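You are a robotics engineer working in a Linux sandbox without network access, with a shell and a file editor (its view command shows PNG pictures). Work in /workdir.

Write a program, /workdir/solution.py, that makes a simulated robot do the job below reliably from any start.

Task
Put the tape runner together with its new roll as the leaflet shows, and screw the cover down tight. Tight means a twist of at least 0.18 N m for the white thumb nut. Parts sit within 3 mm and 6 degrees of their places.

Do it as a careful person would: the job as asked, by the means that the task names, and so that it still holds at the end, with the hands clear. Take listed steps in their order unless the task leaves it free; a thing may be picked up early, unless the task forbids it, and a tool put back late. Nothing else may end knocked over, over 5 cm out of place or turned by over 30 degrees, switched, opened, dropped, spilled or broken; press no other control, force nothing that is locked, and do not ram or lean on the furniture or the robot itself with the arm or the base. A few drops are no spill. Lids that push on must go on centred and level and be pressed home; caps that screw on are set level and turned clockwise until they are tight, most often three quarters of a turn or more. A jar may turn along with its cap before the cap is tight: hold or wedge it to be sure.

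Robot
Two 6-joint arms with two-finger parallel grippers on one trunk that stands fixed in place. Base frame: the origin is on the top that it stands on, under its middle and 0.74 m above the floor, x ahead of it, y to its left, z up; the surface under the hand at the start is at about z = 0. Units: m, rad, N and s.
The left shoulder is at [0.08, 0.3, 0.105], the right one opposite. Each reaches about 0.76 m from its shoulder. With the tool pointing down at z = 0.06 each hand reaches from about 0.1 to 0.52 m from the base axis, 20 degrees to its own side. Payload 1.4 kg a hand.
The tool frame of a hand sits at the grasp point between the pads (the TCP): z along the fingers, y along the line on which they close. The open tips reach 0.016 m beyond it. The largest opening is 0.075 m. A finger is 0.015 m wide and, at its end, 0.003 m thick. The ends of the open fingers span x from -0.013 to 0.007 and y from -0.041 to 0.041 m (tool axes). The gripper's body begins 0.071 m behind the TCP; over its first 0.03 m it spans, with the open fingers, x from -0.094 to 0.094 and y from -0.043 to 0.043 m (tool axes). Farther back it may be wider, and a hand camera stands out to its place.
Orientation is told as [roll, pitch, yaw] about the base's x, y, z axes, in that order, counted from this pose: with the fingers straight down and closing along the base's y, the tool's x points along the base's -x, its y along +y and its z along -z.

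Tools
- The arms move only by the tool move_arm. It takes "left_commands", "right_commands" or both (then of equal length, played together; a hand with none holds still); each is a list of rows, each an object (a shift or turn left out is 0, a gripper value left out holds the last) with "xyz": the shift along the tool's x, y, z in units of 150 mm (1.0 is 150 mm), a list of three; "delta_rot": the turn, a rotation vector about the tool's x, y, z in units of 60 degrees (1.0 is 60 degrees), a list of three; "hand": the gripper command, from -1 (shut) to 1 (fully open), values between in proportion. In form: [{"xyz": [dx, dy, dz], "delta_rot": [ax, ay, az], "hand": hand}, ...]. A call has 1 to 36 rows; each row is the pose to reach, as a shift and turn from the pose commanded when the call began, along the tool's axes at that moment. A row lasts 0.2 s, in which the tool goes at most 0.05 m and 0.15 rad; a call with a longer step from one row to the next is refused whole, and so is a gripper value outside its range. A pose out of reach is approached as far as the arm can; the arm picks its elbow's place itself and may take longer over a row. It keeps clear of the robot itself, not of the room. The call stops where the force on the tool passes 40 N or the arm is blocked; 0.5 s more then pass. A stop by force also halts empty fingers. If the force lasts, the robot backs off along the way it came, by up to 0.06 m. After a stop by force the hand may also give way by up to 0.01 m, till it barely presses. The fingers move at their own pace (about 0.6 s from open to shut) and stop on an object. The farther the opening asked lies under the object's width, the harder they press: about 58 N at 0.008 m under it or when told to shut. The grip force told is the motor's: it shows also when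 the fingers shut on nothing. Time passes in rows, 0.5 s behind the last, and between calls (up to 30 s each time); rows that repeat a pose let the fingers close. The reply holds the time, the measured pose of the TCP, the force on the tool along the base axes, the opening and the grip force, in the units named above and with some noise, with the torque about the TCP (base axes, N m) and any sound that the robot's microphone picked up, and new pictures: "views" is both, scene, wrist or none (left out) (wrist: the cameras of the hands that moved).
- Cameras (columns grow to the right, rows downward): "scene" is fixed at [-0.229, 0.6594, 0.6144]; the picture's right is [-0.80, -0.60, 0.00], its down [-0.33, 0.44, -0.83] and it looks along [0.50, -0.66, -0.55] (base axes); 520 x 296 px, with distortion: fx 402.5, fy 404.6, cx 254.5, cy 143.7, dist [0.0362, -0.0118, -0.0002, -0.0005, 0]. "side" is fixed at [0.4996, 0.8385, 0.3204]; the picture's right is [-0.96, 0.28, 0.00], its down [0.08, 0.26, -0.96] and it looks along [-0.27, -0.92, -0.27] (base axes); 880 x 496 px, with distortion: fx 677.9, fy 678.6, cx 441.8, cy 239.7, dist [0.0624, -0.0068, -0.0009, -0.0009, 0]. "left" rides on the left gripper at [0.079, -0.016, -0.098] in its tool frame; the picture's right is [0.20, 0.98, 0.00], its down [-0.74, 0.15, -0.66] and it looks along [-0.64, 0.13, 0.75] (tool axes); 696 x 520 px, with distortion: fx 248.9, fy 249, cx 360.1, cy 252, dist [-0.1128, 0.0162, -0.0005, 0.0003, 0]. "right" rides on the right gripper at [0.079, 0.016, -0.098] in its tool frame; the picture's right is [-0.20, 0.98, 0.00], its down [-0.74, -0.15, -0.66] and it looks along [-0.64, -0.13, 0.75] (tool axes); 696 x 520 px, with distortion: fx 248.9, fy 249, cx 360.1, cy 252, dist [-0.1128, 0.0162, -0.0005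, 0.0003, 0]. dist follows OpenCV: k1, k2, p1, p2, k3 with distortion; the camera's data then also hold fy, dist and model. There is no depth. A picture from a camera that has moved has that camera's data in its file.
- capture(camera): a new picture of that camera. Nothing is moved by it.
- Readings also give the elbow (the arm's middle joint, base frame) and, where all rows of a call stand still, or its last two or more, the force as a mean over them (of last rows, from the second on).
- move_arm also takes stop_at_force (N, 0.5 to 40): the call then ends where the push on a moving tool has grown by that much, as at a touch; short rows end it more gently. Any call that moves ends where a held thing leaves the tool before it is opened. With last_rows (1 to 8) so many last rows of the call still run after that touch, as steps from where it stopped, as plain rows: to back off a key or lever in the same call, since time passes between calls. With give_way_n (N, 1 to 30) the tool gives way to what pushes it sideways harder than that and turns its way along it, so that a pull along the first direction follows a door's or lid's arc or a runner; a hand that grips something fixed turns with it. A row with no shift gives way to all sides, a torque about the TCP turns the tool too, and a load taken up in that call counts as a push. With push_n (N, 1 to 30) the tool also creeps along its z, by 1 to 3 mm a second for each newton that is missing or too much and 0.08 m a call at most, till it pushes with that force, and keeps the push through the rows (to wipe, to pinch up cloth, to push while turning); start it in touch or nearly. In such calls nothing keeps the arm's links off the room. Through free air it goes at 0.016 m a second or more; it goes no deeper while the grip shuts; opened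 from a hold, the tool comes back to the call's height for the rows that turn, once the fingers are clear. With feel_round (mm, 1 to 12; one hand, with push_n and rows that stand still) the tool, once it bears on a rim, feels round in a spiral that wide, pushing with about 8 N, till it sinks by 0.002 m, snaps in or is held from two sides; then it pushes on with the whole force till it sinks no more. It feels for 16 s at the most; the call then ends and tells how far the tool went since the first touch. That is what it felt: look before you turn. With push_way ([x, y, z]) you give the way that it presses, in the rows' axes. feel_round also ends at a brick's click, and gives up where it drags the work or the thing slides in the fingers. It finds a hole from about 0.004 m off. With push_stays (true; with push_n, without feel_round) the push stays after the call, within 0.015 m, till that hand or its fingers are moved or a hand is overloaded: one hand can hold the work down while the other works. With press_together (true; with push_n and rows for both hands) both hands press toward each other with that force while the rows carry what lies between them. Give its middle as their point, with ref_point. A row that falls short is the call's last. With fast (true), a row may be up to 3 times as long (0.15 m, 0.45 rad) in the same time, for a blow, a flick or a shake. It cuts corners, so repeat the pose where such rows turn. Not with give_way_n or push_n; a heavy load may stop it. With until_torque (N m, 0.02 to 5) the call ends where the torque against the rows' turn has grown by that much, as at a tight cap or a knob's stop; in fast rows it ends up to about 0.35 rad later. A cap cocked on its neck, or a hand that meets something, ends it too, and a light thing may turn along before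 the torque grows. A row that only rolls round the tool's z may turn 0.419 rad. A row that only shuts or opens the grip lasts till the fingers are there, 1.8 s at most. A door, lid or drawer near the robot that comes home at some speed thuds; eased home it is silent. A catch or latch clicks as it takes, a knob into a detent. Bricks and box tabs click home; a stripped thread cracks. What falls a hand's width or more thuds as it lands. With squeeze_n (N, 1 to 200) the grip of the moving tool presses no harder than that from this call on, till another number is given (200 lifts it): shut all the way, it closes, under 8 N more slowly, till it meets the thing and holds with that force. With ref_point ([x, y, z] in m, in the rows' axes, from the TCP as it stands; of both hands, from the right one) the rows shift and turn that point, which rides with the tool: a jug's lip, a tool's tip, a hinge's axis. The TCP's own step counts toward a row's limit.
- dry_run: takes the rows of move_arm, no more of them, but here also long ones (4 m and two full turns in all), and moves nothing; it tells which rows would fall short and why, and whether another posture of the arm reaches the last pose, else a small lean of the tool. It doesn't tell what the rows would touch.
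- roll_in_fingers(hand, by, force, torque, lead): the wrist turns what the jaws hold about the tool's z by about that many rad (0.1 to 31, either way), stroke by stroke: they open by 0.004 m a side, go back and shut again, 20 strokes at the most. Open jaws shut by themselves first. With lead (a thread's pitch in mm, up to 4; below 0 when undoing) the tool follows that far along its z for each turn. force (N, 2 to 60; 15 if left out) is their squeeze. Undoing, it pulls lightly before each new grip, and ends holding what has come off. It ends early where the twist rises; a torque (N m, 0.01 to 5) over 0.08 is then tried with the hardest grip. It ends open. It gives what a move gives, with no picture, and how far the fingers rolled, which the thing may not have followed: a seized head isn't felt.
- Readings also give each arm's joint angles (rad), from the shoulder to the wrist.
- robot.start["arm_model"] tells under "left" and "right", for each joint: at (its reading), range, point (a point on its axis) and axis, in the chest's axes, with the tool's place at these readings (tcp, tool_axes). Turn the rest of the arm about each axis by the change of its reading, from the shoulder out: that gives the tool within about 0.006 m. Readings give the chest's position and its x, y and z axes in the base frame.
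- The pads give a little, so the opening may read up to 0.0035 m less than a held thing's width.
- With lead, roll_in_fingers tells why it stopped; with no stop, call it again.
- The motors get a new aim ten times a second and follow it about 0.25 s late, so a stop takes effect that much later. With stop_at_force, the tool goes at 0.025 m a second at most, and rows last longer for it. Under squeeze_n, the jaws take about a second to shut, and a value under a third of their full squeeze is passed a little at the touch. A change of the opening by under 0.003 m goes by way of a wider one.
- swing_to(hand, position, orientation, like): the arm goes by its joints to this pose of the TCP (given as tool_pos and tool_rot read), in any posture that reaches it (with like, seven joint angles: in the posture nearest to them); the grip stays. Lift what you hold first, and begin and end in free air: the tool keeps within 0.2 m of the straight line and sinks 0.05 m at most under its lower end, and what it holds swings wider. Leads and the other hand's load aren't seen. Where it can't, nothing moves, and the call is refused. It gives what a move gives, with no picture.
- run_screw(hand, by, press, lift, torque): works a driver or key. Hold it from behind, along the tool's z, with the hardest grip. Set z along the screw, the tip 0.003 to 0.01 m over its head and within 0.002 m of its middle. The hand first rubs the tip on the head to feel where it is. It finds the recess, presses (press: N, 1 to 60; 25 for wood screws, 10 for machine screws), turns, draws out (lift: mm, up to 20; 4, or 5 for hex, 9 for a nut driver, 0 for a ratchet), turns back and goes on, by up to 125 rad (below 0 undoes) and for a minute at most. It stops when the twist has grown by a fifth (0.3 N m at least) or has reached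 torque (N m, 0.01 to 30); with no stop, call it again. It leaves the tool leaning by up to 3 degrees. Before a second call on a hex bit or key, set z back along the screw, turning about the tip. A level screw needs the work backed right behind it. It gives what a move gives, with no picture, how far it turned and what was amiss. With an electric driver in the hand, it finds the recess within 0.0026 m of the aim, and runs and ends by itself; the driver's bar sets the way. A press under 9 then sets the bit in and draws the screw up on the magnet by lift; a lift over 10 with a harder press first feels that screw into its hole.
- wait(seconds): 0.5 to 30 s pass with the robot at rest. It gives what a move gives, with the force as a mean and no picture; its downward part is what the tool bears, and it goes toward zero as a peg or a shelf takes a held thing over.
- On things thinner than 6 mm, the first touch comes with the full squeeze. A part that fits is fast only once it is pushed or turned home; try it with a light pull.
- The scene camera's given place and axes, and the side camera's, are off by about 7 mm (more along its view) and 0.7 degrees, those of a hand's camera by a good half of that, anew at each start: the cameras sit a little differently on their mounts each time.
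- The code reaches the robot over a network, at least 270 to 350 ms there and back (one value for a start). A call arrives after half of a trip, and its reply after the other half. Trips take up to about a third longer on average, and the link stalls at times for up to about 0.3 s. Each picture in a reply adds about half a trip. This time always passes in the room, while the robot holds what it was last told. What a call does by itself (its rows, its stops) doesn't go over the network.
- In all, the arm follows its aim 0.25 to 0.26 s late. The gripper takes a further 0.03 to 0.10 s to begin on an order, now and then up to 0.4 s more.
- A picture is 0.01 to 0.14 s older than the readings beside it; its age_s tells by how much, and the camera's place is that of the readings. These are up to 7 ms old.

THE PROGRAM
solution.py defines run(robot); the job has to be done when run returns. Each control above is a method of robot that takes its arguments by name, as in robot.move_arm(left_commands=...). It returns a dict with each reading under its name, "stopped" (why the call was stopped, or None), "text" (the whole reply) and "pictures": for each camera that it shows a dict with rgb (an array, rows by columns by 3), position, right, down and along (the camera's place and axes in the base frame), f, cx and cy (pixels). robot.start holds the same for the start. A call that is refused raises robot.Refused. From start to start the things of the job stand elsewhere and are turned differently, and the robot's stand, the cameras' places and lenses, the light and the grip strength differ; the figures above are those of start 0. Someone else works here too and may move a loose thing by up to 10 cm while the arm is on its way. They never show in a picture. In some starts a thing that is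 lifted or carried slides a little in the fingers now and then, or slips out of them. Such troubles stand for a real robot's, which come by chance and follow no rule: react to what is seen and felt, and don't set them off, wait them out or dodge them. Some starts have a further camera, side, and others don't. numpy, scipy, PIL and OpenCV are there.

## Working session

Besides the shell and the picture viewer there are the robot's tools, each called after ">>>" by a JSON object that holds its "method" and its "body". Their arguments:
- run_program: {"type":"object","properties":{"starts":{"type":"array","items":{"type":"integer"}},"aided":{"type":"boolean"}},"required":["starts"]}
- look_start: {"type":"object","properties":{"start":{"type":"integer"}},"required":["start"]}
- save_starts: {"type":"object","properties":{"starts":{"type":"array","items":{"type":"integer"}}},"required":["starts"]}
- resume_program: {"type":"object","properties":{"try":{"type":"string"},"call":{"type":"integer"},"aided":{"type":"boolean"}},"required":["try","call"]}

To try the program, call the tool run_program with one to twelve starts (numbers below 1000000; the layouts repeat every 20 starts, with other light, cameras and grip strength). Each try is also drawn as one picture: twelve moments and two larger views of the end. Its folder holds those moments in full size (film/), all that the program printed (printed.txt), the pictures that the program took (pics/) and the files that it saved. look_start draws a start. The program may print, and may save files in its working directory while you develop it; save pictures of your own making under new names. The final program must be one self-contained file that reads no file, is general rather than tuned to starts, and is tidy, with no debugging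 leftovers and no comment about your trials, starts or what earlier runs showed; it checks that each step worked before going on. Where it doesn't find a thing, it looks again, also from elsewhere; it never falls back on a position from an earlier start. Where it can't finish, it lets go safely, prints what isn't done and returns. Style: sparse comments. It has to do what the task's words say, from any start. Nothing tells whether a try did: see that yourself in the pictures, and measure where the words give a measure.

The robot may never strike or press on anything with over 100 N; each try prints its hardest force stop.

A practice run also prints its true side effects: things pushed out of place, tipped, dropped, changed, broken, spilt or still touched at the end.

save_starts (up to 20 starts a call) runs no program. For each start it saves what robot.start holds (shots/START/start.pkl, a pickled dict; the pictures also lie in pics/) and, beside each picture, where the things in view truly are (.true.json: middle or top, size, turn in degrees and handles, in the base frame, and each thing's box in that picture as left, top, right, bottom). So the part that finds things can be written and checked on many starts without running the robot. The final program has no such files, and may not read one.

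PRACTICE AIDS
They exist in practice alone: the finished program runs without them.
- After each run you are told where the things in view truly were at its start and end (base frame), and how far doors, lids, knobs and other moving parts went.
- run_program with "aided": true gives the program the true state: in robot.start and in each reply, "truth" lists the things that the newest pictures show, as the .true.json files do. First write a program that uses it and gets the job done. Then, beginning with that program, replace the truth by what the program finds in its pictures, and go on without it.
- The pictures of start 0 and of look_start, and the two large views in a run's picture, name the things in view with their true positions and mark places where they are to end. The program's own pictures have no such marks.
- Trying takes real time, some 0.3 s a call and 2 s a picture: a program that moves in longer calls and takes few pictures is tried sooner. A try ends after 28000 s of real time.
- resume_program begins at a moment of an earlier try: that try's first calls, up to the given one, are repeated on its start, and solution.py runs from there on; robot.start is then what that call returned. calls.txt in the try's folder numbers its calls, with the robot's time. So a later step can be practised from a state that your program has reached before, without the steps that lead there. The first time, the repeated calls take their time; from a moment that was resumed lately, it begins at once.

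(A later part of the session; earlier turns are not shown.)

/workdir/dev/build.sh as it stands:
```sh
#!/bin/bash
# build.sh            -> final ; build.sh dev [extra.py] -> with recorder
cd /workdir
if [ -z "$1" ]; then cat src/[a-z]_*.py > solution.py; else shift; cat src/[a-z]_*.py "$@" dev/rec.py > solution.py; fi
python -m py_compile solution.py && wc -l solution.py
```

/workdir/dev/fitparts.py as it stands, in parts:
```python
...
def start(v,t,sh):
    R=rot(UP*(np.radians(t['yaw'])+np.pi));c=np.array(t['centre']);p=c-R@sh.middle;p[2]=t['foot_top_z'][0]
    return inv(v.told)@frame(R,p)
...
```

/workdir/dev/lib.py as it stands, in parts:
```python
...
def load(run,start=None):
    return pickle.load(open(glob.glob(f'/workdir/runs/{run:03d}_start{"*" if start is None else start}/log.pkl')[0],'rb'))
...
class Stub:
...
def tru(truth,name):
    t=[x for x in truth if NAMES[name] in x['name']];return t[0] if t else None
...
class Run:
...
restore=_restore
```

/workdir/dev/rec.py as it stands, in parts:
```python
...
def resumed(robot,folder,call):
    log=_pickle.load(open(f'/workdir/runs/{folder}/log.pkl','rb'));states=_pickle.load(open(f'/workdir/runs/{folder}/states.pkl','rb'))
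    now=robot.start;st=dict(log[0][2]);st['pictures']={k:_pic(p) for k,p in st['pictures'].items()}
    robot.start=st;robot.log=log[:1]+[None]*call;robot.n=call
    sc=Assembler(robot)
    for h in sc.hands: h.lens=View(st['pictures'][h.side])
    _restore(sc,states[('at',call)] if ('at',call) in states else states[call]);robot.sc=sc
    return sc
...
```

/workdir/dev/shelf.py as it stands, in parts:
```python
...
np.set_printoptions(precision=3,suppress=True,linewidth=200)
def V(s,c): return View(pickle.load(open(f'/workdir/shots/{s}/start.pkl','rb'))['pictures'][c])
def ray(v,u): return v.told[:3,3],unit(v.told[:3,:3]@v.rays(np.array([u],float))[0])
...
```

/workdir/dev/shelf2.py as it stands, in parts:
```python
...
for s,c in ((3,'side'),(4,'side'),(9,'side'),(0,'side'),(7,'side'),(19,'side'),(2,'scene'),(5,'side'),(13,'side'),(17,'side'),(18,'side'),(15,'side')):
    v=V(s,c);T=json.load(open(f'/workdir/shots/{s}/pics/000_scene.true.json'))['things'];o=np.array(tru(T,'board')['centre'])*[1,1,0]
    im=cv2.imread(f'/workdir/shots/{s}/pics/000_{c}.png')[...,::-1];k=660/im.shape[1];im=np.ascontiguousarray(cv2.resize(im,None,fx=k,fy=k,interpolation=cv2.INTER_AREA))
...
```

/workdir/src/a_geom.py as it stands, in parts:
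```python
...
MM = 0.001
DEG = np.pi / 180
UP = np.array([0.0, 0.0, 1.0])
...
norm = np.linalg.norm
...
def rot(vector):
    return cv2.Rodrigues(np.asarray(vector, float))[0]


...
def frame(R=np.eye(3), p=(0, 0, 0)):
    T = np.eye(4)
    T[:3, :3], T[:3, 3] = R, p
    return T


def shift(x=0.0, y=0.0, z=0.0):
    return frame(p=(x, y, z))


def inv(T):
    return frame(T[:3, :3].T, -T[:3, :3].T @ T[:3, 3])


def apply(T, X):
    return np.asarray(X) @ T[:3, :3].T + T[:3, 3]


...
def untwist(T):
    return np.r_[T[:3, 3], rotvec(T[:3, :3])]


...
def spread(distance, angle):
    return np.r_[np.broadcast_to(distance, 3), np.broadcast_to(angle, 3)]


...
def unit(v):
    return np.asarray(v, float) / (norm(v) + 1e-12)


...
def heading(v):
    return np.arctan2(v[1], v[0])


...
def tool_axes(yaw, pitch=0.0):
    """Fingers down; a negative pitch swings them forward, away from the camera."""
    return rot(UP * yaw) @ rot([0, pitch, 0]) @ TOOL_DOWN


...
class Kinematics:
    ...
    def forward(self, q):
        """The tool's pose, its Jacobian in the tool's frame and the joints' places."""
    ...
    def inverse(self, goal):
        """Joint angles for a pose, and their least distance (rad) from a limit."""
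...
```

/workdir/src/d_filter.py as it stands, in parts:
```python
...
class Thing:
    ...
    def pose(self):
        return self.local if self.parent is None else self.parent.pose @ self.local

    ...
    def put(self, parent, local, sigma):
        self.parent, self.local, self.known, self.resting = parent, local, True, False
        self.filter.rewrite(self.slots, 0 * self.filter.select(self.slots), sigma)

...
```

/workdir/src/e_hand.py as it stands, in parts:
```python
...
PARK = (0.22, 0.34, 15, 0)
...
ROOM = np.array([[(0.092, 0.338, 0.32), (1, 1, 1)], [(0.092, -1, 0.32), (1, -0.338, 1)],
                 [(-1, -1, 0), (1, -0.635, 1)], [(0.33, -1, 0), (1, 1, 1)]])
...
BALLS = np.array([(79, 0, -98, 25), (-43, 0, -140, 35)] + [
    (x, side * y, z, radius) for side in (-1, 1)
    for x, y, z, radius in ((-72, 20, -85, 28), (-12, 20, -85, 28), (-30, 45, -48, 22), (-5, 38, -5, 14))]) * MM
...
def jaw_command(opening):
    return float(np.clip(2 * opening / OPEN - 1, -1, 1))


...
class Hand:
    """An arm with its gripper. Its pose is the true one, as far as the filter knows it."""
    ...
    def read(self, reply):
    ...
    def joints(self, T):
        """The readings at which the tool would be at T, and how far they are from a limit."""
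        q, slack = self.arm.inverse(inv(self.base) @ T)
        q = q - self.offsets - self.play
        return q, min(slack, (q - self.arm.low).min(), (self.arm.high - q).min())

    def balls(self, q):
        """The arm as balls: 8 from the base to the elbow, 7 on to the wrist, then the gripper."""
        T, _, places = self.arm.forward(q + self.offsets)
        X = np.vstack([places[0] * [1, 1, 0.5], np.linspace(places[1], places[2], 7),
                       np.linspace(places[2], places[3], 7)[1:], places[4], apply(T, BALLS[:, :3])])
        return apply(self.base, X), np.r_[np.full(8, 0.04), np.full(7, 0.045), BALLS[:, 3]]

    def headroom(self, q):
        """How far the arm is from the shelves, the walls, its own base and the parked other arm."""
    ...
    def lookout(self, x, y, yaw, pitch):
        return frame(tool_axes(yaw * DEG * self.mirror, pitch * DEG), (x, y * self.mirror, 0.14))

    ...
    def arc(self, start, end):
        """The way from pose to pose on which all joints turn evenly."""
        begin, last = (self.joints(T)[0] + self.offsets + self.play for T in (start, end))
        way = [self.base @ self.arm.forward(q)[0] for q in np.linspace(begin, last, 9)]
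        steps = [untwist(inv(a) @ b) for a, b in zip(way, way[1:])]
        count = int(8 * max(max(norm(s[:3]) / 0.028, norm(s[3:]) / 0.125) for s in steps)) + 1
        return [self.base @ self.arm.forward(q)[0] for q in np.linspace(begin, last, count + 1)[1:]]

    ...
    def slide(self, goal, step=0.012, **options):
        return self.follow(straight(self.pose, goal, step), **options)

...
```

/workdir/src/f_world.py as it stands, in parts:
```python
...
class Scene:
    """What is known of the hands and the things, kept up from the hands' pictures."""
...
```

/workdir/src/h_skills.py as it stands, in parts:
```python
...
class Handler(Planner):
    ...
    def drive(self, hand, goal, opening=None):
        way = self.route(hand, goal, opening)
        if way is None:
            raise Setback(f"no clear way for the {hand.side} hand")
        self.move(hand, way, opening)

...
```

>>> {"method": "resume_program", "body": {"try": "020_start47", "call": 153, "aided": true}}

```text
start 47: the program ran to its end; ended at 314 s after 60 calls; force stops 0; side effects: none; picture: runs/021_start47/film.png
truly, at the start (base frame, m): tape runner case middle [0.282, 0.084, 0.033], turned 12.0 degrees; large drive wheel middle [0.402, 0.34, 0.017], turned -138.0 degrees; small drive wheel middle [0.22, 0.261, 0.017], turned -107.0 degrees; new tape roll middle [0.336, 0.232, 0.016], turned 131.0 degrees; red winding spool middle [0.251, 0.326, 0.012], turned -39.0 degrees; black nose roller middle [0.153, -0.316, 0.01], turned 166.0 degrees; green guide roller middle [0.366, -0.106, 0.018], turned -23.0 degrees; tape runner cover middle [0.466, -0.066, 0.031], turned 83.0 degrees; white thumb nut middle [0.251, -0.235, 0.015], turned -71.0 degrees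; runner project board middle [0.37, 0.014, 0.004], turned -91.0 degrees; leaflet middle [0.635, -0.01, 0.133], turned -90.0 degrees
truly, at the end (base frame, m): tape runner case middle [0.283, 0.019, 0.033], turned 78.0 degrees; large drive wheel middle [0.292, 0.061, 0.026], turned 62.0 degrees; small drive wheel middle [0.281, 0.012, 0.026], turned 137.0 degrees; new tape roll middle [0.292, 0.06, 0.026], turned 77.0 degrees; red winding spool middle [0.281, 0.013, 0.026], turned 179.0 degrees; black nose roller middle [0.153, -0.316, 0.01], turned 166.0 degrees; green guide roller middle [0.269, -0.026, 0.023], turned 26.0 degrees; tape runner cover middle [0.466, -0.066, 0.031], turned 83.0 degrees; white thumb nut middle [0.377, -0.248, 0.015], turned -114.0 degrees; runner project board middle [0.37, 0.014, 0.004], turned -91.0 degrees; leaflet middle [0.635, -0.01, 0.133], turned -90.0 degrees

calls 153 pics 0 cpu 0
```

```bash
cd /workdir; cut -c1-330 runs/021_start47/trace.txt | sed -n '1,200p' | awk 'NR%1==0' | cut -c1-230
```

```text
# -8 -105 0.27 -49 right hand would fall short: row 2, 3 (row 2: the arm would meet the robot's body; short by 0.03 m and 0.0 rad; no clear posture reaches the last pose from here; it does with the tool turned by [0.175, 0.489, -0
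# -8 -90 0.31 -47 right hand would fall short: row 2, 3 (row 2: the arm would meet the robot's body; short by 0.031 m and 0.0 rad; no clear posture reaches the last pose from here; it does with the tool turned by [0.035, 0.524, -0
# -8 -75 0.34 -46 right hand would fall short: row 2, 3 (row 2: the arm would meet the robot's body; short by 0.034 m and 0.0 rad; no clear posture reaches the last pose from here; it does with the tool turned by [-0.105, 0.506, -
# -8 -60 0.36 -44 right hand would fall short: row 2, 3 (row 2: the arm would meet the robot's body; short by 0.029 m and 0.0 rad; no clear posture reaches the last pose from here; it does with the tool turned by [-0.227, 0.454, -
# -8 -45 0.37 -40 right hand would fall short: row 2, 3 (row 2: the arm would meet the robot's body; short by 0.016 m and 0.0 rad; no clear posture reaches the last pose from here; it does with the tool turned by [0.017, 0.262, -0
# -8 -30 0.37 -45 right hand would fall short: row 3 (row 3: the arm would meet the robot's body; short by 0.042 m and 0.0 rad; no clear posture reaches the last pose from here; it does with the tool turned by [-0.419, 0.279, -0.1
# -8 -15 0.37 -59 right hand would fall short: row 2, 3 (row 2: the arm would meet the robot's body; short by 0.043 m and 0.0 rad; no clear posture reaches the last pose from here; it does with the tool turned by [-0.489, 0.157, -
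# -8 0 0.37 -54 right hand would fall short: row 1, 2, 3 (row 1: the arm would meet the robot's body; short by 0.021 m and 0.035 rad; no clear posture reaches the last pose from here)
# -8 15 0.37 -37 right hand would fall short: row 2, 3 (row 2: the arm would meet the robot's body; short by 0.04 m and 0.0 rad; no clear posture reaches the last pose from here)
# -8 30 0.36 -42 right hand would fall short: row 2, 3 (row 2: the arm would meet the robot's body; short by 0.025 m and 0.0 rad; no clear posture reaches the last pose from here; it does with the tool turned by [0.157, 0.489, 0.0
# -8 45 0.36 -45 right hand would fall short: row 2, 3 (row 2: the arm would meet the robot's body; short by 0.034 m and 0.0 rad; no clear posture reaches the last pose from here; it does with the tool turned by [0.017, 0.524, 0.0
# -8 60 0.33 -47 right hand would fall short: row 2, 3 (row 2: the arm would meet the robot's body; short by 0.035 m and 0.0 rad; no clear posture reaches the last pose from here; it does with the tool turned by [-0.105, 0.506, 0.
# -8 75 0.29 -46 right hand would fall short: row 2, 3 (row 2: the arm would meet the robot's body; short by 0.031 m and 0.0 rad; no clear posture reaches the last pose from here; it does with the tool turned by [-0.244, 0.471, 0.
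# -8 90 0.25 -51 right hand would fall short: row 1, 2, 3 (row 1: joint 4 at its end (1 is at the shoulder); short by 0.004 m and 0.017 rad; no clear posture reaches the last pose from here; it does with the tool turned by [-0.349
# -8 105 0.20 -52 right hand would fall short: row 1, 2, 3 (row 1: joint 4 at its end (1 is at the shoulder); short by 0.012 m and 0.07 rad; no clear posture reaches the last pose from here; it does with the tool turned by [-0.105
# 0 -105 0.30 -45 right hand would fall short: row 2, 3 (row 2: the arm would meet the robot's body; short by 0.032 m and 0.0 rad; no clear posture reaches the last pose from here; it does with the tool turned by [0.157, 0.489, -0
# 0 -90 0.34 -43 right hand would fall short: row 2, 3 (row 2: the arm would meet the robot's body; short by 0.03 m and 0.0 rad; no clear posture reaches the last pose from here; it does with the tool turned by [0.035, 0.524, -0.0
# 0 -75 0.37 -39 right hand would fall short: row 2, 3 (row 2: the arm would meet the robot's body; short by 0.03 m and 0.0 rad; no clear posture reaches the last pose from here; it does with the tool turned by [0.14, 0.227, 0.0] 
# 0 -60 0.40 -33 right hand would fall short: row 2, 3 (row 2: the arm would meet the robot's body; short by 0.021 m and 0.0 rad; no clear posture reaches the last pose from here; it does with the tool turned by [0.087, 0.244, 0.0
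# 0 -45 0.41 -34 right hand would fall short: row 3 (row 3: the arm would meet the robot's body; short by 0.031 m and 0.0 rad; no clear posture reaches the last pose from here; it does with the tool turned by [-0.175, 0.192, -0.01
# 0 -30 0.42 -52 right hand would fall short: row 3 (row 3: the arm would meet the robot's body; short by 0.04 m and 0.0 rad; no clear posture reaches the last pose from here; it does with the tool turned by [-0.052, 0.262, -0.017
# 0 -15 0.42 -66 right hand would fall short: row 2, 3 (row 2: the arm would meet the robot's body; short by 0.035 m and 0.0 rad; no clear posture reaches the last pose from here; it does with the tool turned by [-0.489, 0.157, -0
# 0 0 0.42 -61 right hand would fall short: row 1, 2, 3 (row 1: the arm would meet the robot's body; short by 0.003 m and 0.0 rad; no clear posture reaches the last pose from here)
# 0 15 0.41 -44 right hand would fall short: row 2, 3 (row 2: the arm would meet the robot's body; short by 0.04 m and 0.0 rad; no clear posture reaches the last pose from here)
# 0 30 0.40 -30 right hand would fall short: row 2, 3 (row 2: the arm would meet the robot's body; short by 0.019 m and 0.0 rad; no clear posture reaches the last pose from here; it does with the tool turned by [0.157, 0.489, 0.01
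# 0 45 0.39 -36 right hand would fall short: row 2, 3 (row 2: the arm would meet the robot's body; short by 0.027 m and 0.0 rad; no clear posture reaches the last pose from here; it does with the tool turned by [0.017, 0.262, 0.0]
# 0 60 0.36 -41 right hand would fall short: row 2, 3 (row 2: the arm would meet the robot's body; short by 0.032 m and 0.0 rad; no clear posture reaches the last pose from here; it does with the tool turned by [-0.105, 0.506, 0.0
# 0 75 0.32 -44 right hand would fall short: row 2, 3 (row 2: the arm would meet the robot's body; short by 0.031 m and 0.0 rad; no clear posture reaches the last pose from here; it does with the tool turned by [-0.227, 0.471, -0.
# 0 90 0.28 -48 right hand would fall short: row 2, 3 (row 2: the arm would meet the robot's body; short by 0.034 m and 0.0 rad; no clear posture reaches the last pose from here; it does with the tool turned by [-0.349, 0.384, -0.
# 0 105 0.23 -49 right hand would fall short: row 1, 2, 3 (row 1: joint 4 at its end (1 is at the shoulder); short by 0.006 m and 0.035 rad; no clear posture reaches the last pose from here; it does with the tool turned by [-0.105
# 16 -105 0.35 -39 right hand would fall short: row 1, 2, 3 (row 1: joint 4 at its end (1 is at the shoulder); short by 0.003 m and 0.017 rad; no clear posture reaches the last pose from here; it does with the tool turned by [0.15
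# 16 -90 0.38 -30 right hand would fall short: row 2, 3 (row 2: the arm would meet the robot's body; short by 0.03 m and 0.0 rad; no clear posture reaches the last pose from here; it does with the tool turned by [0.017, 0.262, 0.0
# 16 -75 0.39 -20 right hand would fall short: row 2, 3 (row 2: the arm would meet the robot's body; short by 0.018 m and 0.0 rad; no clear posture reaches the last pose from here; it does with the tool turned by [-0.052, 0.244, 0
# 16 -60 0.40 -27 every row is in reach
# 16 -45 0.40 -41 every row is in reach
# 16 -30 0.40 -55 right hand would fall short: row 3 (row 3: the arm would meet the robot's body; short by 0.027 m and 0.0 rad; no clear posture reaches the last pose from here; it does with the tool turned by [-0.209, 0.14, 0.052
# 16 -15 0.40 -63 right hand would fall short: row 2, 3 (row 2: the arm would meet the robot's body; short by 0.017 m and 0.0 rad; no clear posture reaches the last pose from here; it does with the tool turned by [-0.489, 0.157, 0
# 16 0 0.40 -60 right hand would fall short: row 2, 3 (row 2: the arm would meet the robot's body; short by 0.037 m and 0.0 rad; no clear posture reaches the last pose from here; it does with the tool turned by [-0.349, 0.384, 0.0
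# 16 15 0.40 -49 right hand would fall short: row 2, 3 (row 2: the arm would meet the robot's body; short by 0.03 m and 0.0 rad; no clear posture reaches the last pose from here; it does with the tool turned by [-0.105, 0.506, -0.
# 16 30 0.40 -35 right hand would fall short: row 2, 3 (row 2: the arm would meet the robot's body; short by 0.022 m and 0.0 rad; no clear posture reaches the last pose from here; it does with the tool turned by [-0.227, 0.471, -0
# 16 45 0.40 -21 right hand would fall short: row 2, 3 (row 2: the arm would meet the robot's body; short by 0.003 m and 0.0 rad; no clear posture reaches the last pose from here; it does with the tool turned by [0.192, 0.175, -0.
# 16 60 0.39 -25 right hand would fall short: row 2, 3 (row 2: the arm would meet the robot's body; short by 0.027 m and 0.0 rad; no clear posture reaches the last pose from here; it does with the tool turned by [-0.052, 0.244, -0
# 16 75 0.37 -34 right hand would fall short: row 2, 3 (row 2: the arm would meet the robot's body; short by 0.034 m and 0.0 rad; no clear posture reaches the last pose from here; it does with the tool turned by [-0.122, 0.227, -0
# 16 90 0.34 -43 right hand would fall short: row 1, 2, 3 (row 1: joint 4 at its end (1 is at the shoulder); short by 0.003 m and 0.017 rad; no clear posture reaches the last pose from here; it does with the tool turned by [-0.349
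# 16 105 0.29 -50 right hand would fall short: row 1, 2, 3 (row 1: joint 4 at its end (1 is at the shoulder); short by 0.009 m and 0.052 rad; no clear posture reaches the last pose from here; it does with the tool turned by [-0.08
# 32 -105 0.38 -31 right hand would fall short: row 1, 2, 3 (row 1: joint 4 at its end (1 is at the shoulder); short by 0.012 m and 0.105 rad; no clear posture reaches the last pose from here; it does with the tool turned by [0.14
# 32 -90 0.38 -25 right hand would fall short: row 1, 2, 3 (row 1: joint 4 at its end (1 is at the shoulder); short by 0.007 m and 0.052 rad; no clear posture reaches the last pose from here; it does with the tool turned by [0.0, 
# 32 -75 0.37 -21 right hand would fall short: row 1 (row 1: joint 4 at its end (1 is at the shoulder); short by 0.007 m and 0.052 rad; another posture of the arm reaches the last pose)
# 32 -60 0.35 -28 right hand would fall short: row 1 (row 1: joint 4 at its end (1 is at the shoulder); short by 0.007 m and 0.035 rad; another posture of the arm reaches the last pose)
# 32 -45 0.34 -35 right hand would fall short: row 1 (row 1: joint 4 at its end (1 is at the shoulder); short by 0.009 m and 0.052 rad; another posture of the arm reaches the last pose)
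# 32 -30 0.33 -39 right hand would fall short: row 1 (row 1: joint 4 at its end (1 is at the shoulder); short by 0.011 m and 0.052 rad; another posture of the arm reaches the last pose)
# 32 -15 0.33 -42 right hand would fall short: row 1, 3 (row 1: joint 4 at its end (1 is at the shoulder); short by 0.011 m and 0.035 rad; no clear posture reaches the last pose from here; it does with the tool turned by [-0.227, 
# 32 0 0.33 -41 right hand would fall short: row 1, 2, 3 (row 1: joint 4 at its end (1 is at the shoulder); short by 0.012 m and 0.035 rad; no clear posture reaches the last pose from here; it does with the tool turned by [-0.157,
# 32 15 0.34 -37 right hand would fall short: row 1, 2, 3 (row 1: joint 4 at its end (1 is at the shoulder); short by 0.009 m and 0.017 rad; no clear posture reaches the last pose from here; it does with the tool turned by [-0.052
# 32 30 0.35 -32 right hand would fall short: row 1, 2, 3 (row 1: joint 4 at its end (1 is at the shoulder); short by 0.007 m and 0.017 rad; no clear posture reaches the last pose from here; it does with the tool turned by [-0.122
# 32 45 0.36 -25 right hand would fall short: row 1, 2, 3 (row 1: joint 4 at its end (1 is at the shoulder); short by 0.005 m and 0.017 rad; no clear posture reaches the last pose from here; it does with the tool turned by [-0.349
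# 32 60 0.37 -20 right hand would fall short: row 1, 2, 3 (row 1: joint 4 at its end (1 is at the shoulder); short by 0.004 m and 0.017 rad; no clear posture reaches the last pose from here; it does with the tool turned by [0.14, 
# 32 75 0.38 -28 right hand would fall short: row 1, 2, 3 (row 1: joint 4 at its end (1 is at the shoulder); short by 0.006 m and 0.017 rad; no clear posture reaches the last pose from here; it does with the tool turned by [0.087,
# 32 90 0.38 -32 right hand would fall short: row 1, 2, 3 (row 1: joint 4 at its end (1 is at the shoulder); short by 0.01 m and 0.052 rad; no clear posture reaches the last pose from here; it does with the tool turned by [-0.175,
# 32 105 0.33 -45 right hand would fall short: row 1, 2, 3 (row 1: the arm would meet the robot's body; short by 0.017 m and 0.105 rad; no clear posture reaches the last pose from here; it does with the tool turned by [-0.07, 0.45
# {'stopped': None, 'right hand would fall short': "row 1, 2, 3 (row 1: the arm would meet the robot's body; short by 0.017 m and 0.105 rad; no clear posture reaches the last pose from here; it does with the tool turned by [-0.07,
```

```bash
cd /workdir; cat > dev/x8.py <<'E'


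def run(robot):
    import re
    sc=resumed(robot,'020_start47',153)
    h=sc.hands[1];out=[];rng=np.random.default_rng(1)
    for k in range(900):
        az=rng.uniform(-50,85)*DEG;p=rng.uniform(-25,42)*DEG;y=rng.uniform(-95,95)*DEG;z=rng.choice([.012,.02,.035,.05,.07,.1]);op=rng.choice([.025,.04,.075])
        R=tool_axes(az+y,p)
        if k%3==0: R=rot(np.array([-np.sin(az),np.cos(az),0])*rng.uniform(0,20)*DEG)@tool_axes(az+y,p*.6)
        way=[frame(R,np.r_[h.arm.waist[:2]+r*np.array([np.cos(az),np.sin(az)]),z]) for r in np.linspace(.24,.03,36)]
        if h.arm.inverse(way[0])[1]<.03: continue
        rows=[]
        for X in way:
            st=untwist(inv(h.aim)@X)
            rows.append({"xyz": (st[:3] / 0.15).tolist(), "delta_rot": (st[3:] / (60 * DEG)).tolist(),'hand':jaw_command(op)})
        try: r=robot._r.dry_run(right_commands=rows)
        except robot.Refused as e: print('#',e);continue
        out.append((way,op,r['text']))
    _pickle.dump((out,h.arm.home),open('dry.pkl','wb'))
E
dev/build.sh dev dev/x8.py
```

```text
2150 solution.py
```

>>> {"method": "resume_program", "body": {"try": "020_start47", "call": 153, "aided": true}}

```text
start 47: the program ran to its end; ended at 600 s after 838 calls; force stops 0; side effects: none; picture: runs/022_start47/film.png
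truly, at the start (base frame, m): tape runner case middle [0.282, 0.084, 0.033], turned 12.0 degrees; large drive wheel middle [0.402, 0.34, 0.017], turned -138.0 degrees; small drive wheel middle [0.22, 0.261, 0.017], turned -107.0 degrees; new tape roll middle [0.336, 0.232, 0.016], turned 131.0 degrees; red winding spool middle [0.251, 0.326, 0.012], turned -39.0 degrees; black nose roller middle [0.153, -0.316, 0.01], turned 166.0 degrees; green guide roller middle [0.366, -0.106, 0.018], turned -23.0 degrees; tape runner cover middle [0.466, -0.066, 0.031], turned 83.0 degrees; white thumb nut middle [0.251, -0.235, 0.015], turned -71.0 degrees; runner project board middle [0.37, 0.014, 0.004], turned -91.0 degrees; leaflet middle [0.635, -0.01, 0.133], turned -90.0 degrees
truly, at the end (base frame, m): tape runner case middle [0.283, 0.019, 0.033], turned 78.0 degrees; large drive wheel middle [0.292, 0.061, 0.026], turned 62.0 degrees; small drive wheel middle [0.281, 0.012, 0.026], turned 137.0 degrees; new tape roll middle [0.292, 0.06, 0.026], turned 77.0 degrees; red winding spool middle [0.281, 0.013, 0.026], turned 179.0 degrees; black nose roller middle [0.153, -0.316, 0.01], turned 166.0 degrees; green guide roller middle [0.269, -0.026, 0.023], turned 26.0 degrees; tape runner cover middle [0.466, -0.066, 0.031], turned 83.0 degrees; white thumb nut middle [0.377, -0.248, 0.015], turned -114.0 degrees; runner project board middle [0.37, 0.014, 0.004], turned -91.0 degrees; leaflet middle [0.635, -0.01, 0.133], turned -90.0 degrees

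calls 153 pics 0 cpu 5
```

```bash
cd /workdir; export OMP_NUM_THREADS=1; cat > dev/fitself.py <<'E'
from lib import *
import re,collections
from scipy.optimize import least_squares
np.set_printoptions(precision=1,suppress=True,linewidth=200)
R=Run(20,47);sc=R.sc;h=sc.hands[1];arm=h.arm
out,_=pickle.load(open('/workdir/runs/022_start47/dry.pkl','rb'))
why=collections.Counter();S=[];free=[]
for way,op,t in out:
    m=re.search(r'\(row (\d+): ([^;]*); short by ([\d.]+) m and ([\d.]+)',t)
    if not m: why['ok']+=1;continue
    k=int(m[1])-1;why[m[2],k==0]+=1
    if k==0: continue
    d=unit(way[0][:3,3]-way[1][:3,3]);T=shift(*d*min(float(m[3]),.006))@way[k]
    (S if 'body' in m[2] else free).append((T,op,float(m[3])))
print(why,len(S),np.percentile([s[2] for s in S],[0,10,50,90,100]))
D=[]
for T,op,_ in S:
    q=arm.inverse(T)[0];X,r=h.balls(q);own=cdist(X[15:],X[:7])-r[15:,None]-r[:7]-.018
    i,j=np.unravel_index(own.argmin(),own.shape);D.append((i,j,own.min()*1000,op))
D=np.array(D)
for key in sorted({(int(a),int(b)) for a,b in D[:,:2]}):
    m=(D[:,0]==key[0])&(D[:,1]==key[1]);print(key,m.sum(),np.percentile(D[m,2],[0,25,50,75,100]))
pickle.dump((S,free),open('/tmp/self.pkl','wb'))
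print(arm.points*1000,BALLS*1000)
E
cd dev; python fitself.py
```

```text
Counter({("the arm would meet the robot's body", False): 816, ("the arm would meet the robot's body", True): 19, ('joint 4 at its end (1 is at the shoulder)', False): 3}) 816 [0. 0. 0. 0. 0.]
(0, 1) 130 [-40.8 -24.8 -13.2  -4.3  28.4]
(0, 2) 195 [-47.4 -32.2 -20.2  -8.2  30.8]
(0, 3) 75 [-45.3 -33.2 -25.6 -16.8  77.8]
(0, 5) 1 [84. 84. 84. 84. 84.]
(3, 1) 57 [-25.  -12.5 -10.5  -6.3  34.1]
(4, 0) 1 [12.1 12.1 12.1 12.1 12.1]
(4, 1) 74 [-33.2 -20.8 -12.5   0.1  30.4]
(5, 0) 29 [-28.7 -16.4 -12.9  -5.6  15.8]
(5, 1) 68 [-35.8 -29.8 -22.7 -17.8  15.2]
(7, 1) 36 [-19.2 -15.9  -8.9  -3.9  19.5]
(8, 1) 69 [-32.4 -21.  -10.6   5.4  64.7]
(8, 2) 1 [93.1 93.1 93.1 93.1 93.1]
(9, 0) 23 [-22.3 -16.1 -12.   -4.4  14.8]
(9, 1) 57 [-37.  -30.5 -19.9 -15.9  25.9]
[[  60.1 -300.1   64.1]
 [  80.1 -300.   105. ]
 [ 191.  -299.5  344.6]
 [ 441.9 -298.4  371.2]
 [ 481.9 -298.3  297.5]
 [ 442.7 -298.3  261.9]] [[  79.    0.  -98.   25.]
 [ -43.    0. -140.   35.]
 [ -72.  -20.  -85.   28.]
 [ -12.  -20.  -85.   28.]
 [ -30.  -45.  -48.   22.]
 [  -5.  -38.   -5.   14.]
 [ -72.   20.  -85.   28.]
 [ -12.   20.  -85.   28.]
 [ -30.   45.  -48.   22.]
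 [  -5.   38.   -5.   14.]]
```

```bash
cd /workdir/dev; export OMP_NUM_THREADS=1; cat > fitself2.py <<'E'
from lib import *
from scipy.optimize import least_squares
np.set_printoptions(precision=1,suppress=True,linewidth=200)
R=Run(20,47);sc=R.sc;h=sc.hands[1];arm=h.arm
S,_=pickle.load(open('/tmp/self.pkl','rb'))
Ts=np.array([s[0] for s in S]);op=np.array([s[1] for s in S]);P=np.array([arm.forward(arm.inverse(T)[0])[2] for T in Ts])
az=np.arctan2(Ts[:,1,3]+.3,Ts[:,0,3]-.06)
def seg(X,a,b):
    d=b-a;t=np.clip(((X-a[:,None])*d[:,None]).sum(2)/(d*d).sum(1)[:,None],0,1);return norm(X-a[:,None]-t[...,None]*d[:,None],axis=2)
def model(p,full=False):
    B=p[9:].reshape(-1,4)*MM;B=np.vstack([B[:2],B[2:],B[2:]*[1,-1,1,1]])
    X=np.einsum('nij,bj->nbi',Ts[:,:3,:3],B[:,:3])+Ts[:,None,:3,3]
    one=np.ones((len(Ts),1))
    d=np.stack([seg(X,P[:,0]*[1,1,0],P[:,0]*[1,1,0]+[0,0,p[3]*MM])-p[0]*MM, seg(X,P[:,1],P[:,2])-p[1]*MM, seg(X,one*[p[4]*MM,0,0],one*[p[4]*MM,0,.6])-p[2]*MM,
      norm(X-P[:,1,None],axis=2)-p[5]*MM],-1)-B[:,3,None]
    d=d.reshape(len(d),-1)*1000
    return (d.min(1),d.argmin(1)) if full else d.min(1)
p0=np.r_[45,40,60,70,30,45,0,0,0,(BALLS[:6]*1000).ravel()]
best=None;rng=np.random.default_rng(0)
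for k in range(12):
    r=least_squares(lambda p:np.r_[model(p),.05*(p-p0)],p0+rng.normal(0,10,len(p0))*(k>0),loss='soft_l1',f_scale=2,max_nfev=60)
    if best is None or r.cost<best.cost: best=r;print(k,r.cost)
p=best.x;e,w=model(p,True);print(p[:9]);print(p[9:].reshape(-1,4));print(np.percentile(e,[0,2,10,25,50,75,90,98,100]))
for key in np.unique(w): m=w==key;print(key//4,key%4,m.sum(),np.percentile(e[m],[0,25,50,75,100]))
for o in (.025,.04,.075): print(o,np.percentile(e[op==o],[10,50,90]))
for a in range(-50,85,15): m=(az>a*DEG)&(az<(a+15)*DEG);print(a,np.percentile(e[m],[0,10,50,90,100]))
E
python fitself2.py
```

```text
0 5374.617607175162
1 4872.458107909152
5 3932.9172070134327
[ 2.2 38.1 48.5 39.5 45.8 38.1  0.3  5.2  2.1]
[[  83.1   18.6 -145.3   31.4]
 [-153.4   -8.6  -59.4   -4.5]
 [ -75.4  -89.3 -105.6    8.1]
 [  -0.6  -34.2  -63.9   23.1]
 [   7.2 -125.5   20.6   11.5]
 [   3.9  -22.3   -9.5   15.9]]
[-26.2  -9.7  -4.1  -1.8  -0.2   2.2   6.1  18.7  31.2]
0 1 305 [-15.5  -2.4   0.    2.4  31.2]
1 2 18 [-18.4  -4.7   0.2   2.5  12.9]
2 1 2 [-5.5 -4.4 -3.3 -2.2 -1.1]
2 2 8 [-8.3 -4.9 -1.5  1.7 13.3]
3 1 186 [-5.5 -1.5 -0.1  2.3 22.6]
4 0 25 [-13.3  -1.2  -0.2   6.   15. ]
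4 1 8 [-4.5 -1.8 -0.6  9.2 12.1]
5 1 79 [-4.6 -1.   0.1  1.1 12.5]
6 1 2 [-0.3  0.2  0.7  1.2  1.7]
6 2 9 [-3.6 -1.   1.2  5.  31.2]
7 1 88 [-4.6 -1.7 -0.5  0.8 19.6]
8 0 26 [-12.   -4.1  -1.3   3.5  20.5]
8 1 4 [-0.6  0.   1.4  3.3  5.8]
8 2 18 [-26.2  -8.6  -0.4   7.3  29.4]
9 1 38 [-4.1 -1.9 -0.4  1.3  4.8]
0.025 [-3.6  0.1  6.7]
0.04 [-4.4 -0.4  5.9]
0.075 [-4.5 -0.2  5.3]
-50 [-8.  -2.2  0.2  8.5 31.2]
-35 [-15.5  -3.9  -0.5   4.3  16.4]
-20 [-13.   -4.5  -0.6   2.4  12.9]
-5 [-11.7  -4.6  -0.5   3.3   4.1]
10 [-8.6 -4.2 -0.6  3.3  6.7]
25 [-7.4 -3.2 -0.1  2.9 14.3]
40 [-12.   -2.9   0.2   9.4  20. ]
55 [-18.4  -4.8   1.4  15.7  29.4]
70 [-26.2  -5.7   0.3  11.8  31.2]
```

```bash
cd /workdir/dev; export OMP_NUM_THREADS=1; cat > fitself2.py <<'E'
from lib import *
from scipy.optimize import least_squares
np.set_printoptions(precision=1,suppress=True,linewidth=200)
R=Run(20,47);sc=R.sc;h=sc.hands[1];arm=h.arm
S,_=pickle.load(open('/tmp/self.pkl','rb'))
Ts=np.array([s[0] for s in S]);op=np.array([s[1] for s in S]);P=np.array([arm.forward(arm.inverse(T)[0])[2] for T in Ts])
az=np.arctan2(Ts[:,1,3]+.3,Ts[:,0,3]-.06)
def seg(X,a,b):
    d=b-a;t=np.clip(((X-a[:,None])*d[:,None]).sum(2)/(d*d).sum(1)[:,None],0,1);return norm(X-a[:,None]-t[...,None]*d[:,None],axis=2)
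def model(p,full=False):
    B=p[10:].reshape(-1,4)*MM;B=np.vstack([B[:3],B[3:],B[3:]*[1,-1,1,1]])
    X=np.einsum('nij,bj->nbi',Ts[:,:3,:3],B[:,:3])+Ts[:,None,:3,3]
    one=np.ones((len(Ts),1));L=X-[.06,-.3,0]
    d=np.stack([norm(L-np.clip(L,-p[[0,3,6]]*MM,p[[0,3,6]]*MM),axis=2)-.02, seg(X,P[:,1],P[:,2])-p[1]*MM, seg(X,one*[p[4]*MM,0,0],one*[p[4]*MM,0,.6])-p[2]*MM,
      seg(X,P[:,0]*[1,1,0],P[:,0]*[1,1,0]+[0,0,p[7]*MM])-p[5]*MM],-1)-B[:,3,None]
    d=d.reshape(len(d),-1)*1000
    return (d.min(1),d.argmin(1)) if full else d.min(1)
p0=np.r_[30,38,60,90,30,40,10,60,0,0,83,16,-145,30, 79,16,-98,20, -43,0,-140,35, -72,-20,-85,28,-5,-34,-64,23,-30,-45,-48,22,0,-22,-9,15]
best=None;rng=np.random.default_rng(0)
for k in range(25):
    st=(p0 if best is None or k%2 else best.x)+rng.normal(0,8,len(p0))*(k>0)
    r=least_squares(lambda p:np.r_[model(p),.1*(p-p0)],st,loss='soft_l1',f_scale=2,max_nfev=50)
    if best is None or r.cost<best.cost: best=r;print(k,r.cost)
p=best.x;e,w=model(p,True);print(p[:10]);print(p[10:].reshape(-1,4));print(np.percentile(e,[0,2,10,25,50,75,90,98,100]))
for key in np.unique(w): m=w==key;print(key//4,key%4,m.sum(),np.percentile(e[m],[0,25,50,75,100]))
for a in range(-50,85,15): m=(az>a*DEG)&(az<(a+15)*DEG);print(a,np.percentile(e[m],[0,10,50,90,100]))
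for i in np.argsort(-abs(e))[:14]:
    T=Ts[i];print(f'{e[i]:.0f} az{az[i]/DEG:.0f} r{norm(T[:2,3]-[.06,-.3])*1000:.0f} z{T[2,3]*1000:.0f} relyaw{(heading(-T[:2,0])-az[i])/DEG:.0f} pitch{np.arcsin(T[2,0])/DEG:.0f}',w[i]//4,w[i]%4)
E
python fitself2.py
```

```text
0 2184.6304319903165
1 2168.6864535451455
8 1987.9100765868866
12 1835.8641295951484
14 1831.4141679035506
[11.2 38.4  4.4 80.6 51.3 32.2 58.  50.2 -1.5  1.5]
[[  88.3   19.  -145.8   26.9]
 [  74.8   41.4 -104.5    1.4]
 [ -49.8  -61.1 -177.5   38.3]
 [ -43.     0.8  -55.3   47.3]
 [  -2.6  -33.5  -65.6   23.3]
 [  -0.5  -27.8  -35.9   19.2]
 [   4.1  -21.9    1.4   13.7]]
[-13.5  -6.9  -3.4  -1.5   0.    1.4   2.9   6.5  14.4]
0 1 224 [-13.5  -1.9  -0.    1.9   8.9]
1 1 43 [-4.7 -1.8  0.2  1.4  4.2]
2 1 2 [-0.6 -0.2  0.1  0.5  0.8]
2 2 5 [-1.5 -0.9 -0.5  1.   2.1]
3 0 19 [-3.6 -0.4  1.   1.9  8.7]
3 2 1 [-0.1 -0.1 -0.1 -0.1 -0.1]
4 0 15 [-6.  -1.7 -1.5  0.9  9.4]
4 1 127 [-3.8 -0.8  0.2  1.2 14.4]
5 0 23 [-4.5 -2.8 -0.9  1.2  3.4]
5 1 58 [-2.8 -0.9 -0.   1.1  9.6]
6 0 54 [-10.   -1.8   0.2   2.7  11.1]
6 1 40 [-3.3 -0.6 -0.1  0.6  2.6]
6 3 2 [-5.4 -3.7 -1.9 -0.2  1.5]
7 0 17 [-6.9 -3.2 -1.3  0.8  1.6]
8 0 9 [-2.8 -0.6  0.1  1.2  5.2]
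8 1 67 [-4.  -1.7 -0.1  1.   3.1]
9 0 19 [-1.6  0.   1.1  2.7 11.7]
9 1 33 [-3.1 -1.2 -0.2  0.4  4. ]
10 0 39 [-12.6  -4.6  -0.2   3.4   7.9]
10 1 19 [-3.7 -1.   0.1  0.5  3.1]
-50 [-6.9 -3.9 -0.2  2.5  6.6]
-35 [-11.3  -3.3  -0.2   2.3   9.4]
-20 [-13.5  -3.8  -0.4   2.2  14.4]
-5 [-7.3 -3.8 -0.1  2.3  7.5]
10 [-6.8 -2.8  0.3  2.6  7.3]
25 [-4.3 -2.2  0.   2.   8.2]
40 [-12.2  -2.5   0.5   4.5   9.6]
55 [-12.6  -4.5   0.4   5.   11.7]
70 [-8.3 -3.2  0.1  4.   7.9]
14 az-20 r124 z70 relyaw-24 pitch-25 4 1
-13 az-20 r196 z12 relyaw12 pitch-17 0 1
-13 az69 r90 z12 relyaw-38 pitch35 10 0
-12 az54 r76 z12 relyaw-33 pitch35 10 0
-12 az55 r81 z12 relyaw-27 pitch33 10 0
12 az62 r143 z12 relyaw62 pitch30 9 0
-11 az-28 r84 z12 relyaw93 pitch36 0 1
11 az60 r117 z50 relyaw-57 pitch41 6 0
-10 az-13 r54 z20 relyaw-34 pitch27 6 0
-10 az59 r78 z12 relyaw-62 pitch20 6 0
10 az43 r81 z50 relyaw-42 pitch30 5 1
9 az50 r108 z50 relyaw-84 pitch41 6 0
9 az-28 r100 z12 relyaw-35 pitch0 4 0
-9 az-10 r84 z12 relyaw85 pitch32 0 1
```

```bash
cd /workdir; cat > dev/x8.py <<'E'


def run(robot):
    sc=resumed(robot,'020_start47',153)
    h=sc.hands[1]
    def say():
        print('#   ',[l for l in h.reply['text'].split('\n') if not l.startswith(('left','right_','chest','t:'))],h.reading[:3,3]*1000,h.aim[:3,3]*1000)
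    def still():
        h.read(robot.move_arm(right_commands=[{'xyz':[0,0,-0.02]}]*2));say()
    A=frame(tool_axes(0,0),(.25,-.33,.08))
    sc.drive(h,A);say()
    h.slide(shift(x=-.1)@A);say();still()
    h.aim=h.reading;h.slide(A);say()
    h.slide(shift(x=.2,z=.05)@A);say()
    h.slide(shift(x=.33,z=.05)@A);say();still()
E
dev/build.sh dev dev/x8.py
```

```text
2145 solution.py
```

>>> {"method": "resume_program", "body": {"try": "020_start47", "call": 153, "aided": true}}

```text
start 47: the program ran to its end; ended at 307 s after 7 calls; force stops 0; side effects: pressed on right nook with the arm or base; picture: runs/023_start47/film.png
truly, at the start (base frame, m): tape runner case middle [0.282, 0.084, 0.033], turned 12.0 degrees; large drive wheel middle [0.402, 0.34, 0.017], turned -138.0 degrees; small drive wheel middle [0.22, 0.261, 0.017], turned -107.0 degrees; new tape roll middle [0.336, 0.232, 0.016], turned 131.0 degrees; red winding spool middle [0.251, 0.326, 0.012], turned -39.0 degrees; black nose roller middle [0.153, -0.316, 0.01], turned 166.0 degrees; green guide roller middle [0.366, -0.106, 0.018], turned -23.0 degrees; tape runner cover middle [0.466, -0.066, 0.031], turned 83.0 degrees; white thumb nut middle [0.251, -0.235, 0.015], turned -71.0 degrees; runner project board middle [0.37, 0.014, 0.004], turned -91.0 degrees; leaflet middle [0.635, -0.01, 0.133], turned -90.0 degrees
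truly, at the end (base frame, m): tape runner case middle [0.283, 0.019, 0.033], turned 78.0 degrees; large drive wheel middle [0.292, 0.061, 0.026], turned 62.0 degrees; small drive wheel middle [0.281, 0.012, 0.026], turned 137.0 degrees; new tape roll middle [0.292, 0.06, 0.026], turned 77.0 degrees; red winding spool middle [0.281, 0.013, 0.026], turned 179.0 degrees; black nose roller middle [0.153, -0.316, 0.01], turned 166.0 degrees; green guide roller middle [0.269, -0.026, 0.023], turned 26.0 degrees; tape runner cover middle [0.466, -0.066, 0.031], turned 83.0 degrees; white thumb nut middle [0.377, -0.248, 0.015], turned -114.0 degrees; runner project board middle [0.37, 0.014, 0.004], turned -91.0 degrees; leaflet middle [0.635, -0.01, 0.133], turned -90.0 degrees

calls 160 pics 0 cpu 0
```

```bash
cd /workdir; cut -c1-420 runs/023_start47/trace.txt
```

```text
   154 mv r n7 at [ 253. -329.   80.] short [-2.9 -0.9  0.3] [ 0.   0.2 -0.4] F[ 3.1 -0.1 -0.5] T0.03 w37.6   
#    ["right joints allow a turn about the tool's z of: [2.269, -2.094]"] [ 242.9 -323.9   80. ] [ 240.6 -324.9   80.4]
   155 mv r n9 at [ 217. -329.   80.] short [-67.   -0.9  -0.2] [0.  0.4 0.1] F[1.  0.6 0.9] T-0.04 w37.6   
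#    ["right hand out of reach, approached as far as the arm can: row 4 (row 4: the arm would meet the robot's body; short by 0.009 m and 0.0 rad)", "right joints allow a turn about the tool's z of: [2.269, -2.094]"] [ 207.1 -322.9   79.9] [ 140.4 -322.7   78.3]
#    ["right joints allow a turn about the tool's z of: [2.269, -2.094]"] [ 205.4 -322.7   81.9] [ 140.4 -322.7   78.3]
   157 mv r n3 at [ 248. -330.   80.] short [ 2.1 -0.   0.5] [-0.  -0.1 -0.4] F[-1.  -0.8 -0.5] T0.05 w37.6   
#    ["right joints allow a turn about the tool's z of: [2.269, -2.094]"] [ 237.9 -324.7   79.7] [ 239.9 -324.9   80.2]
   158 mv r n18 at [ 436. -330.  132.] short [14.2 -0.5 -1.5] [-0.2 -1.9 -0.6] F[ 2.4 -0.9  1.8] T-0.02 w37.6 stopped in row 19 (right hand): the arm was blocked; the commanded pose is now the measured one  
#    ["right joints allow a turn about the tool's z of: [2.094, -2.094]", 'the right forearm leant on something, up to 34 N', 'stops so far: 1', 'stopped in row 19 (right hand): the arm was blocked; the commanded pose is now the measured one'] [ 425.4 -330.6  134.8] [ 425.4 -330.6  134.8]
   159 mv r n13 at [ 432. -328.  132.] short [147.8  -1.5  -2.3] [-0.3 -3.3 -0.7] F[-3.8  0.3 -2.4] T0.01 w37.6 stopped in row 2 (right hand): the arm was blocked (forearm on something outside); the commanded pose is now t  
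#    ["right joints allow a turn about the tool's z of: [2.094, -2.094]", 'the right forearm leant on something, up to 209 N', 'hardest press of base, trunk or arm so far: 208 N', 'stops so far: 2', 'stopped in row 2 (right hand): the arm was blocked (forearm on something outside); the commanded pose is now the measured one'] [ 421.8 -329.4  135.1] [ 421.8 -329.4  135.1]
#    ["right joints allow a turn about the tool's z of: [2.094, -2.094]", 'the right forearm leant on something, up to 64 N', 'hardest press of base, trunk or arm so far: 208 N', 'stops so far: 3', 'stopped in row 2 (right hand): the arm was blocked (forearm on something outside); the commanded pose is now the measured one'] [ 426.1 -329.2  135.7] [ 421.8 -329.4  135.1]
```

```bash
cd /workdir
export OMP_NUM_THREADS=1; cat > /tmp/c.py <<'E'
import sys;sys.path.insert(0,'/workdir/dev')
from lib import *
np.set_printoptions(precision=1,suppress=True,linewidth=200)
R=Run(20,47);sc=R.sc;restore(sc,R.states[('at',153)]);h=sc.hands[1]
l=load(23,47)
for n in range(154,161):
    h.read(l[n][2]);X,r=h.balls(h.q);loc=apply(inv(sc.board.pose),X[8:15])
    d=norm(loc[:,None]-np.clip(loc[:,None],ROOM[:,0],ROOM[:,1]),axis=2)
    print(n,h.pose[:3,3]*1000,round(h.headroom(h.q)*1000),np.unravel_index(d.argmin(),d.shape),loc[d.min(1).argmin()]*1000)
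# start poses of all layouts and the survey's way
import json
for s in range(20):
    st=pickle.load(open(f'/workdir/shots/{s}/start.pkl','rb'));sc=Scene(Stub(st))
    b=tru(json.load(open(f'/workdir/shots/{s}/pics/000_scene.true.json'))['things'],'board')
    sc.board.put(None,frame(rot(UP*(b['yaw']+90)*DEG),np.r_[b['centre'][:2],0]),spread(1e-3,1e-3));o=[]
    for h in sc.hands:
        A,B=h.lookout(.29,.1,-45,-5),h.lookout(*PARK)
        way=[h.pose]+h.arc(h.pose,A)+h.arc(A,B);v=[]
        for T in way:
            X,r=h.balls(h.joints(T)[0]);loc=apply(inv(sc.board.pose),X[8:15])[:,None]
            v.append(norm(loc-np.clip(loc,ROOM[:,0],ROOM[:,1]),axis=2).min()-.045)
        o.append((h.pose[:2,3].round(2).tolist(),round(v[0]*1000),round(min(v)*1000),int(np.argmin(v))))
    print(s,b['centre'][:2],b['yaw'],o)
E
python /tmp/c.py
```

```text
154 [ 252.9 -329.1   79.7] 2 (np.int64(6), np.int64(1)) [ -36.3 -346.   246.3]
155 [ 217.  -329.1   80.2] -23 (np.int64(6), np.int64(1)) [ -73.  -346.6  247.2]
156 [ 215.3 -328.9   82.3] -22 (np.int64(6), np.int64(1)) [ -74.  -346.6  248.9]
157 [ 247.9 -330.    79.5] -1 (np.int64(6), np.int64(1)) [ -40.5 -347.2  245.8]
158 [ 435.8 -329.5  131.5] -45 (np.int64(5), np.int64(1)) [ 115.9 -345.7  370.3]
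159 [ 432.2 -328.5  132.3] -45 (np.int64(5), np.int64(1)) [ 118.1 -344.9  369.7]
160 [ 436.5 -328.1  132.8] -45 (np.int64(5), np.int64(1)) [ 121.4 -344.   370.4]
0 [0.32, 0.04] -90.0 [([0.4, 0.3], 35, 35, 0), ([0.39, -0.22], 27, 21, 15)]
1 [0.37, 0.09] -90.0 [([0.4, 0.3], 86, 86, 0), ([0.39, -0.22], -4, -4, 0)]
2 [0.362, 0.036] -91.0 [([0.4, 0.3], 31, 31, 0), ([0.39, -0.22], 40, 40, 0)]
3 [0.363, 0.214] -90.0 [([0.4, 0.3], 166, 166, 9), ([0.31, -0.3], 24, 15, 20)]
4 [0.372, 0.13] -91.0 [([0.4, 0.3], 124, 124, 0), ([0.31, -0.3], 25, 20, 2)]
5 [0.321, 0.019] -91.0 [([0.4, 0.3], 11, 11, 0), ([0.39, -0.22], 48, 26, 16)]
6 [0.375, 0.0] -90.0 [([0.4, 0.3], -1, -1, 0), ([0.4, -0.3], 1, 1, 0)]
7 [0.37, 0.014] -91.0 [([0.4, 0.3], 12, 12, 0), ([0.4, -0.3], -14, -14, 0)]
8 [0.37, -0.01] -90.0 [([0.4, 0.3], -8, -8, 0), ([0.4, -0.3], 8, 8, 0)]
9 [0.363, 0.088] -88.0 [([0.4, 0.3], 86, 86, 0), ([0.39, -0.22], -4, -4, 0)]
10 [0.37, 0.09] -90.0 [([0.4, 0.3], 86, 86, 0), ([0.39, -0.22], -4, -4, 0)]
11 [0.37, 0.14] -90.0 [([0.4, 0.3], 135, 135, 0), ([0.31, -0.3], 31, 24, 2)]
12 [0.37, -0.01] -90.0 [([0.4, 0.3], -9, -9, 0), ([0.4, -0.3], 9, 9, 0)]
13 [0.32, -0.06] -90.0 [([0.39, 0.22], 9, 9, 0), ([0.4, -0.3], 54, 54, 0)]
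14 [0.37, -0.01] -90.0 [([0.4, 0.3], -9, -9, 0), ([0.4, -0.3], 9, 9, 0)]
15 [0.322, 0.024] -89.0 [([0.4, 0.3], 21, 21, 0), ([0.39, -0.22], 43, 34, 15)]
16 [0.37, 0.04] -90.0 [([0.4, 0.3], 38, 38, 0), ([0.39, -0.22], 39, 39, 0)]
17 [0.312, -0.042] -91.0 [([0.39, 0.22], 23, 18, 15), ([0.4, -0.3], 38, 38, 0)]
18 [0.37, -0.01] -90.0 [([0.4, 0.3], -9, -9, 0), ([0.4, -0.3], 9, 9, 0)]
19 [0.37, 0.14] -90.0 [([0.4, 0.3], 136, 136, 0), ([0.31, -0.3], 30, 24, 2)]
```

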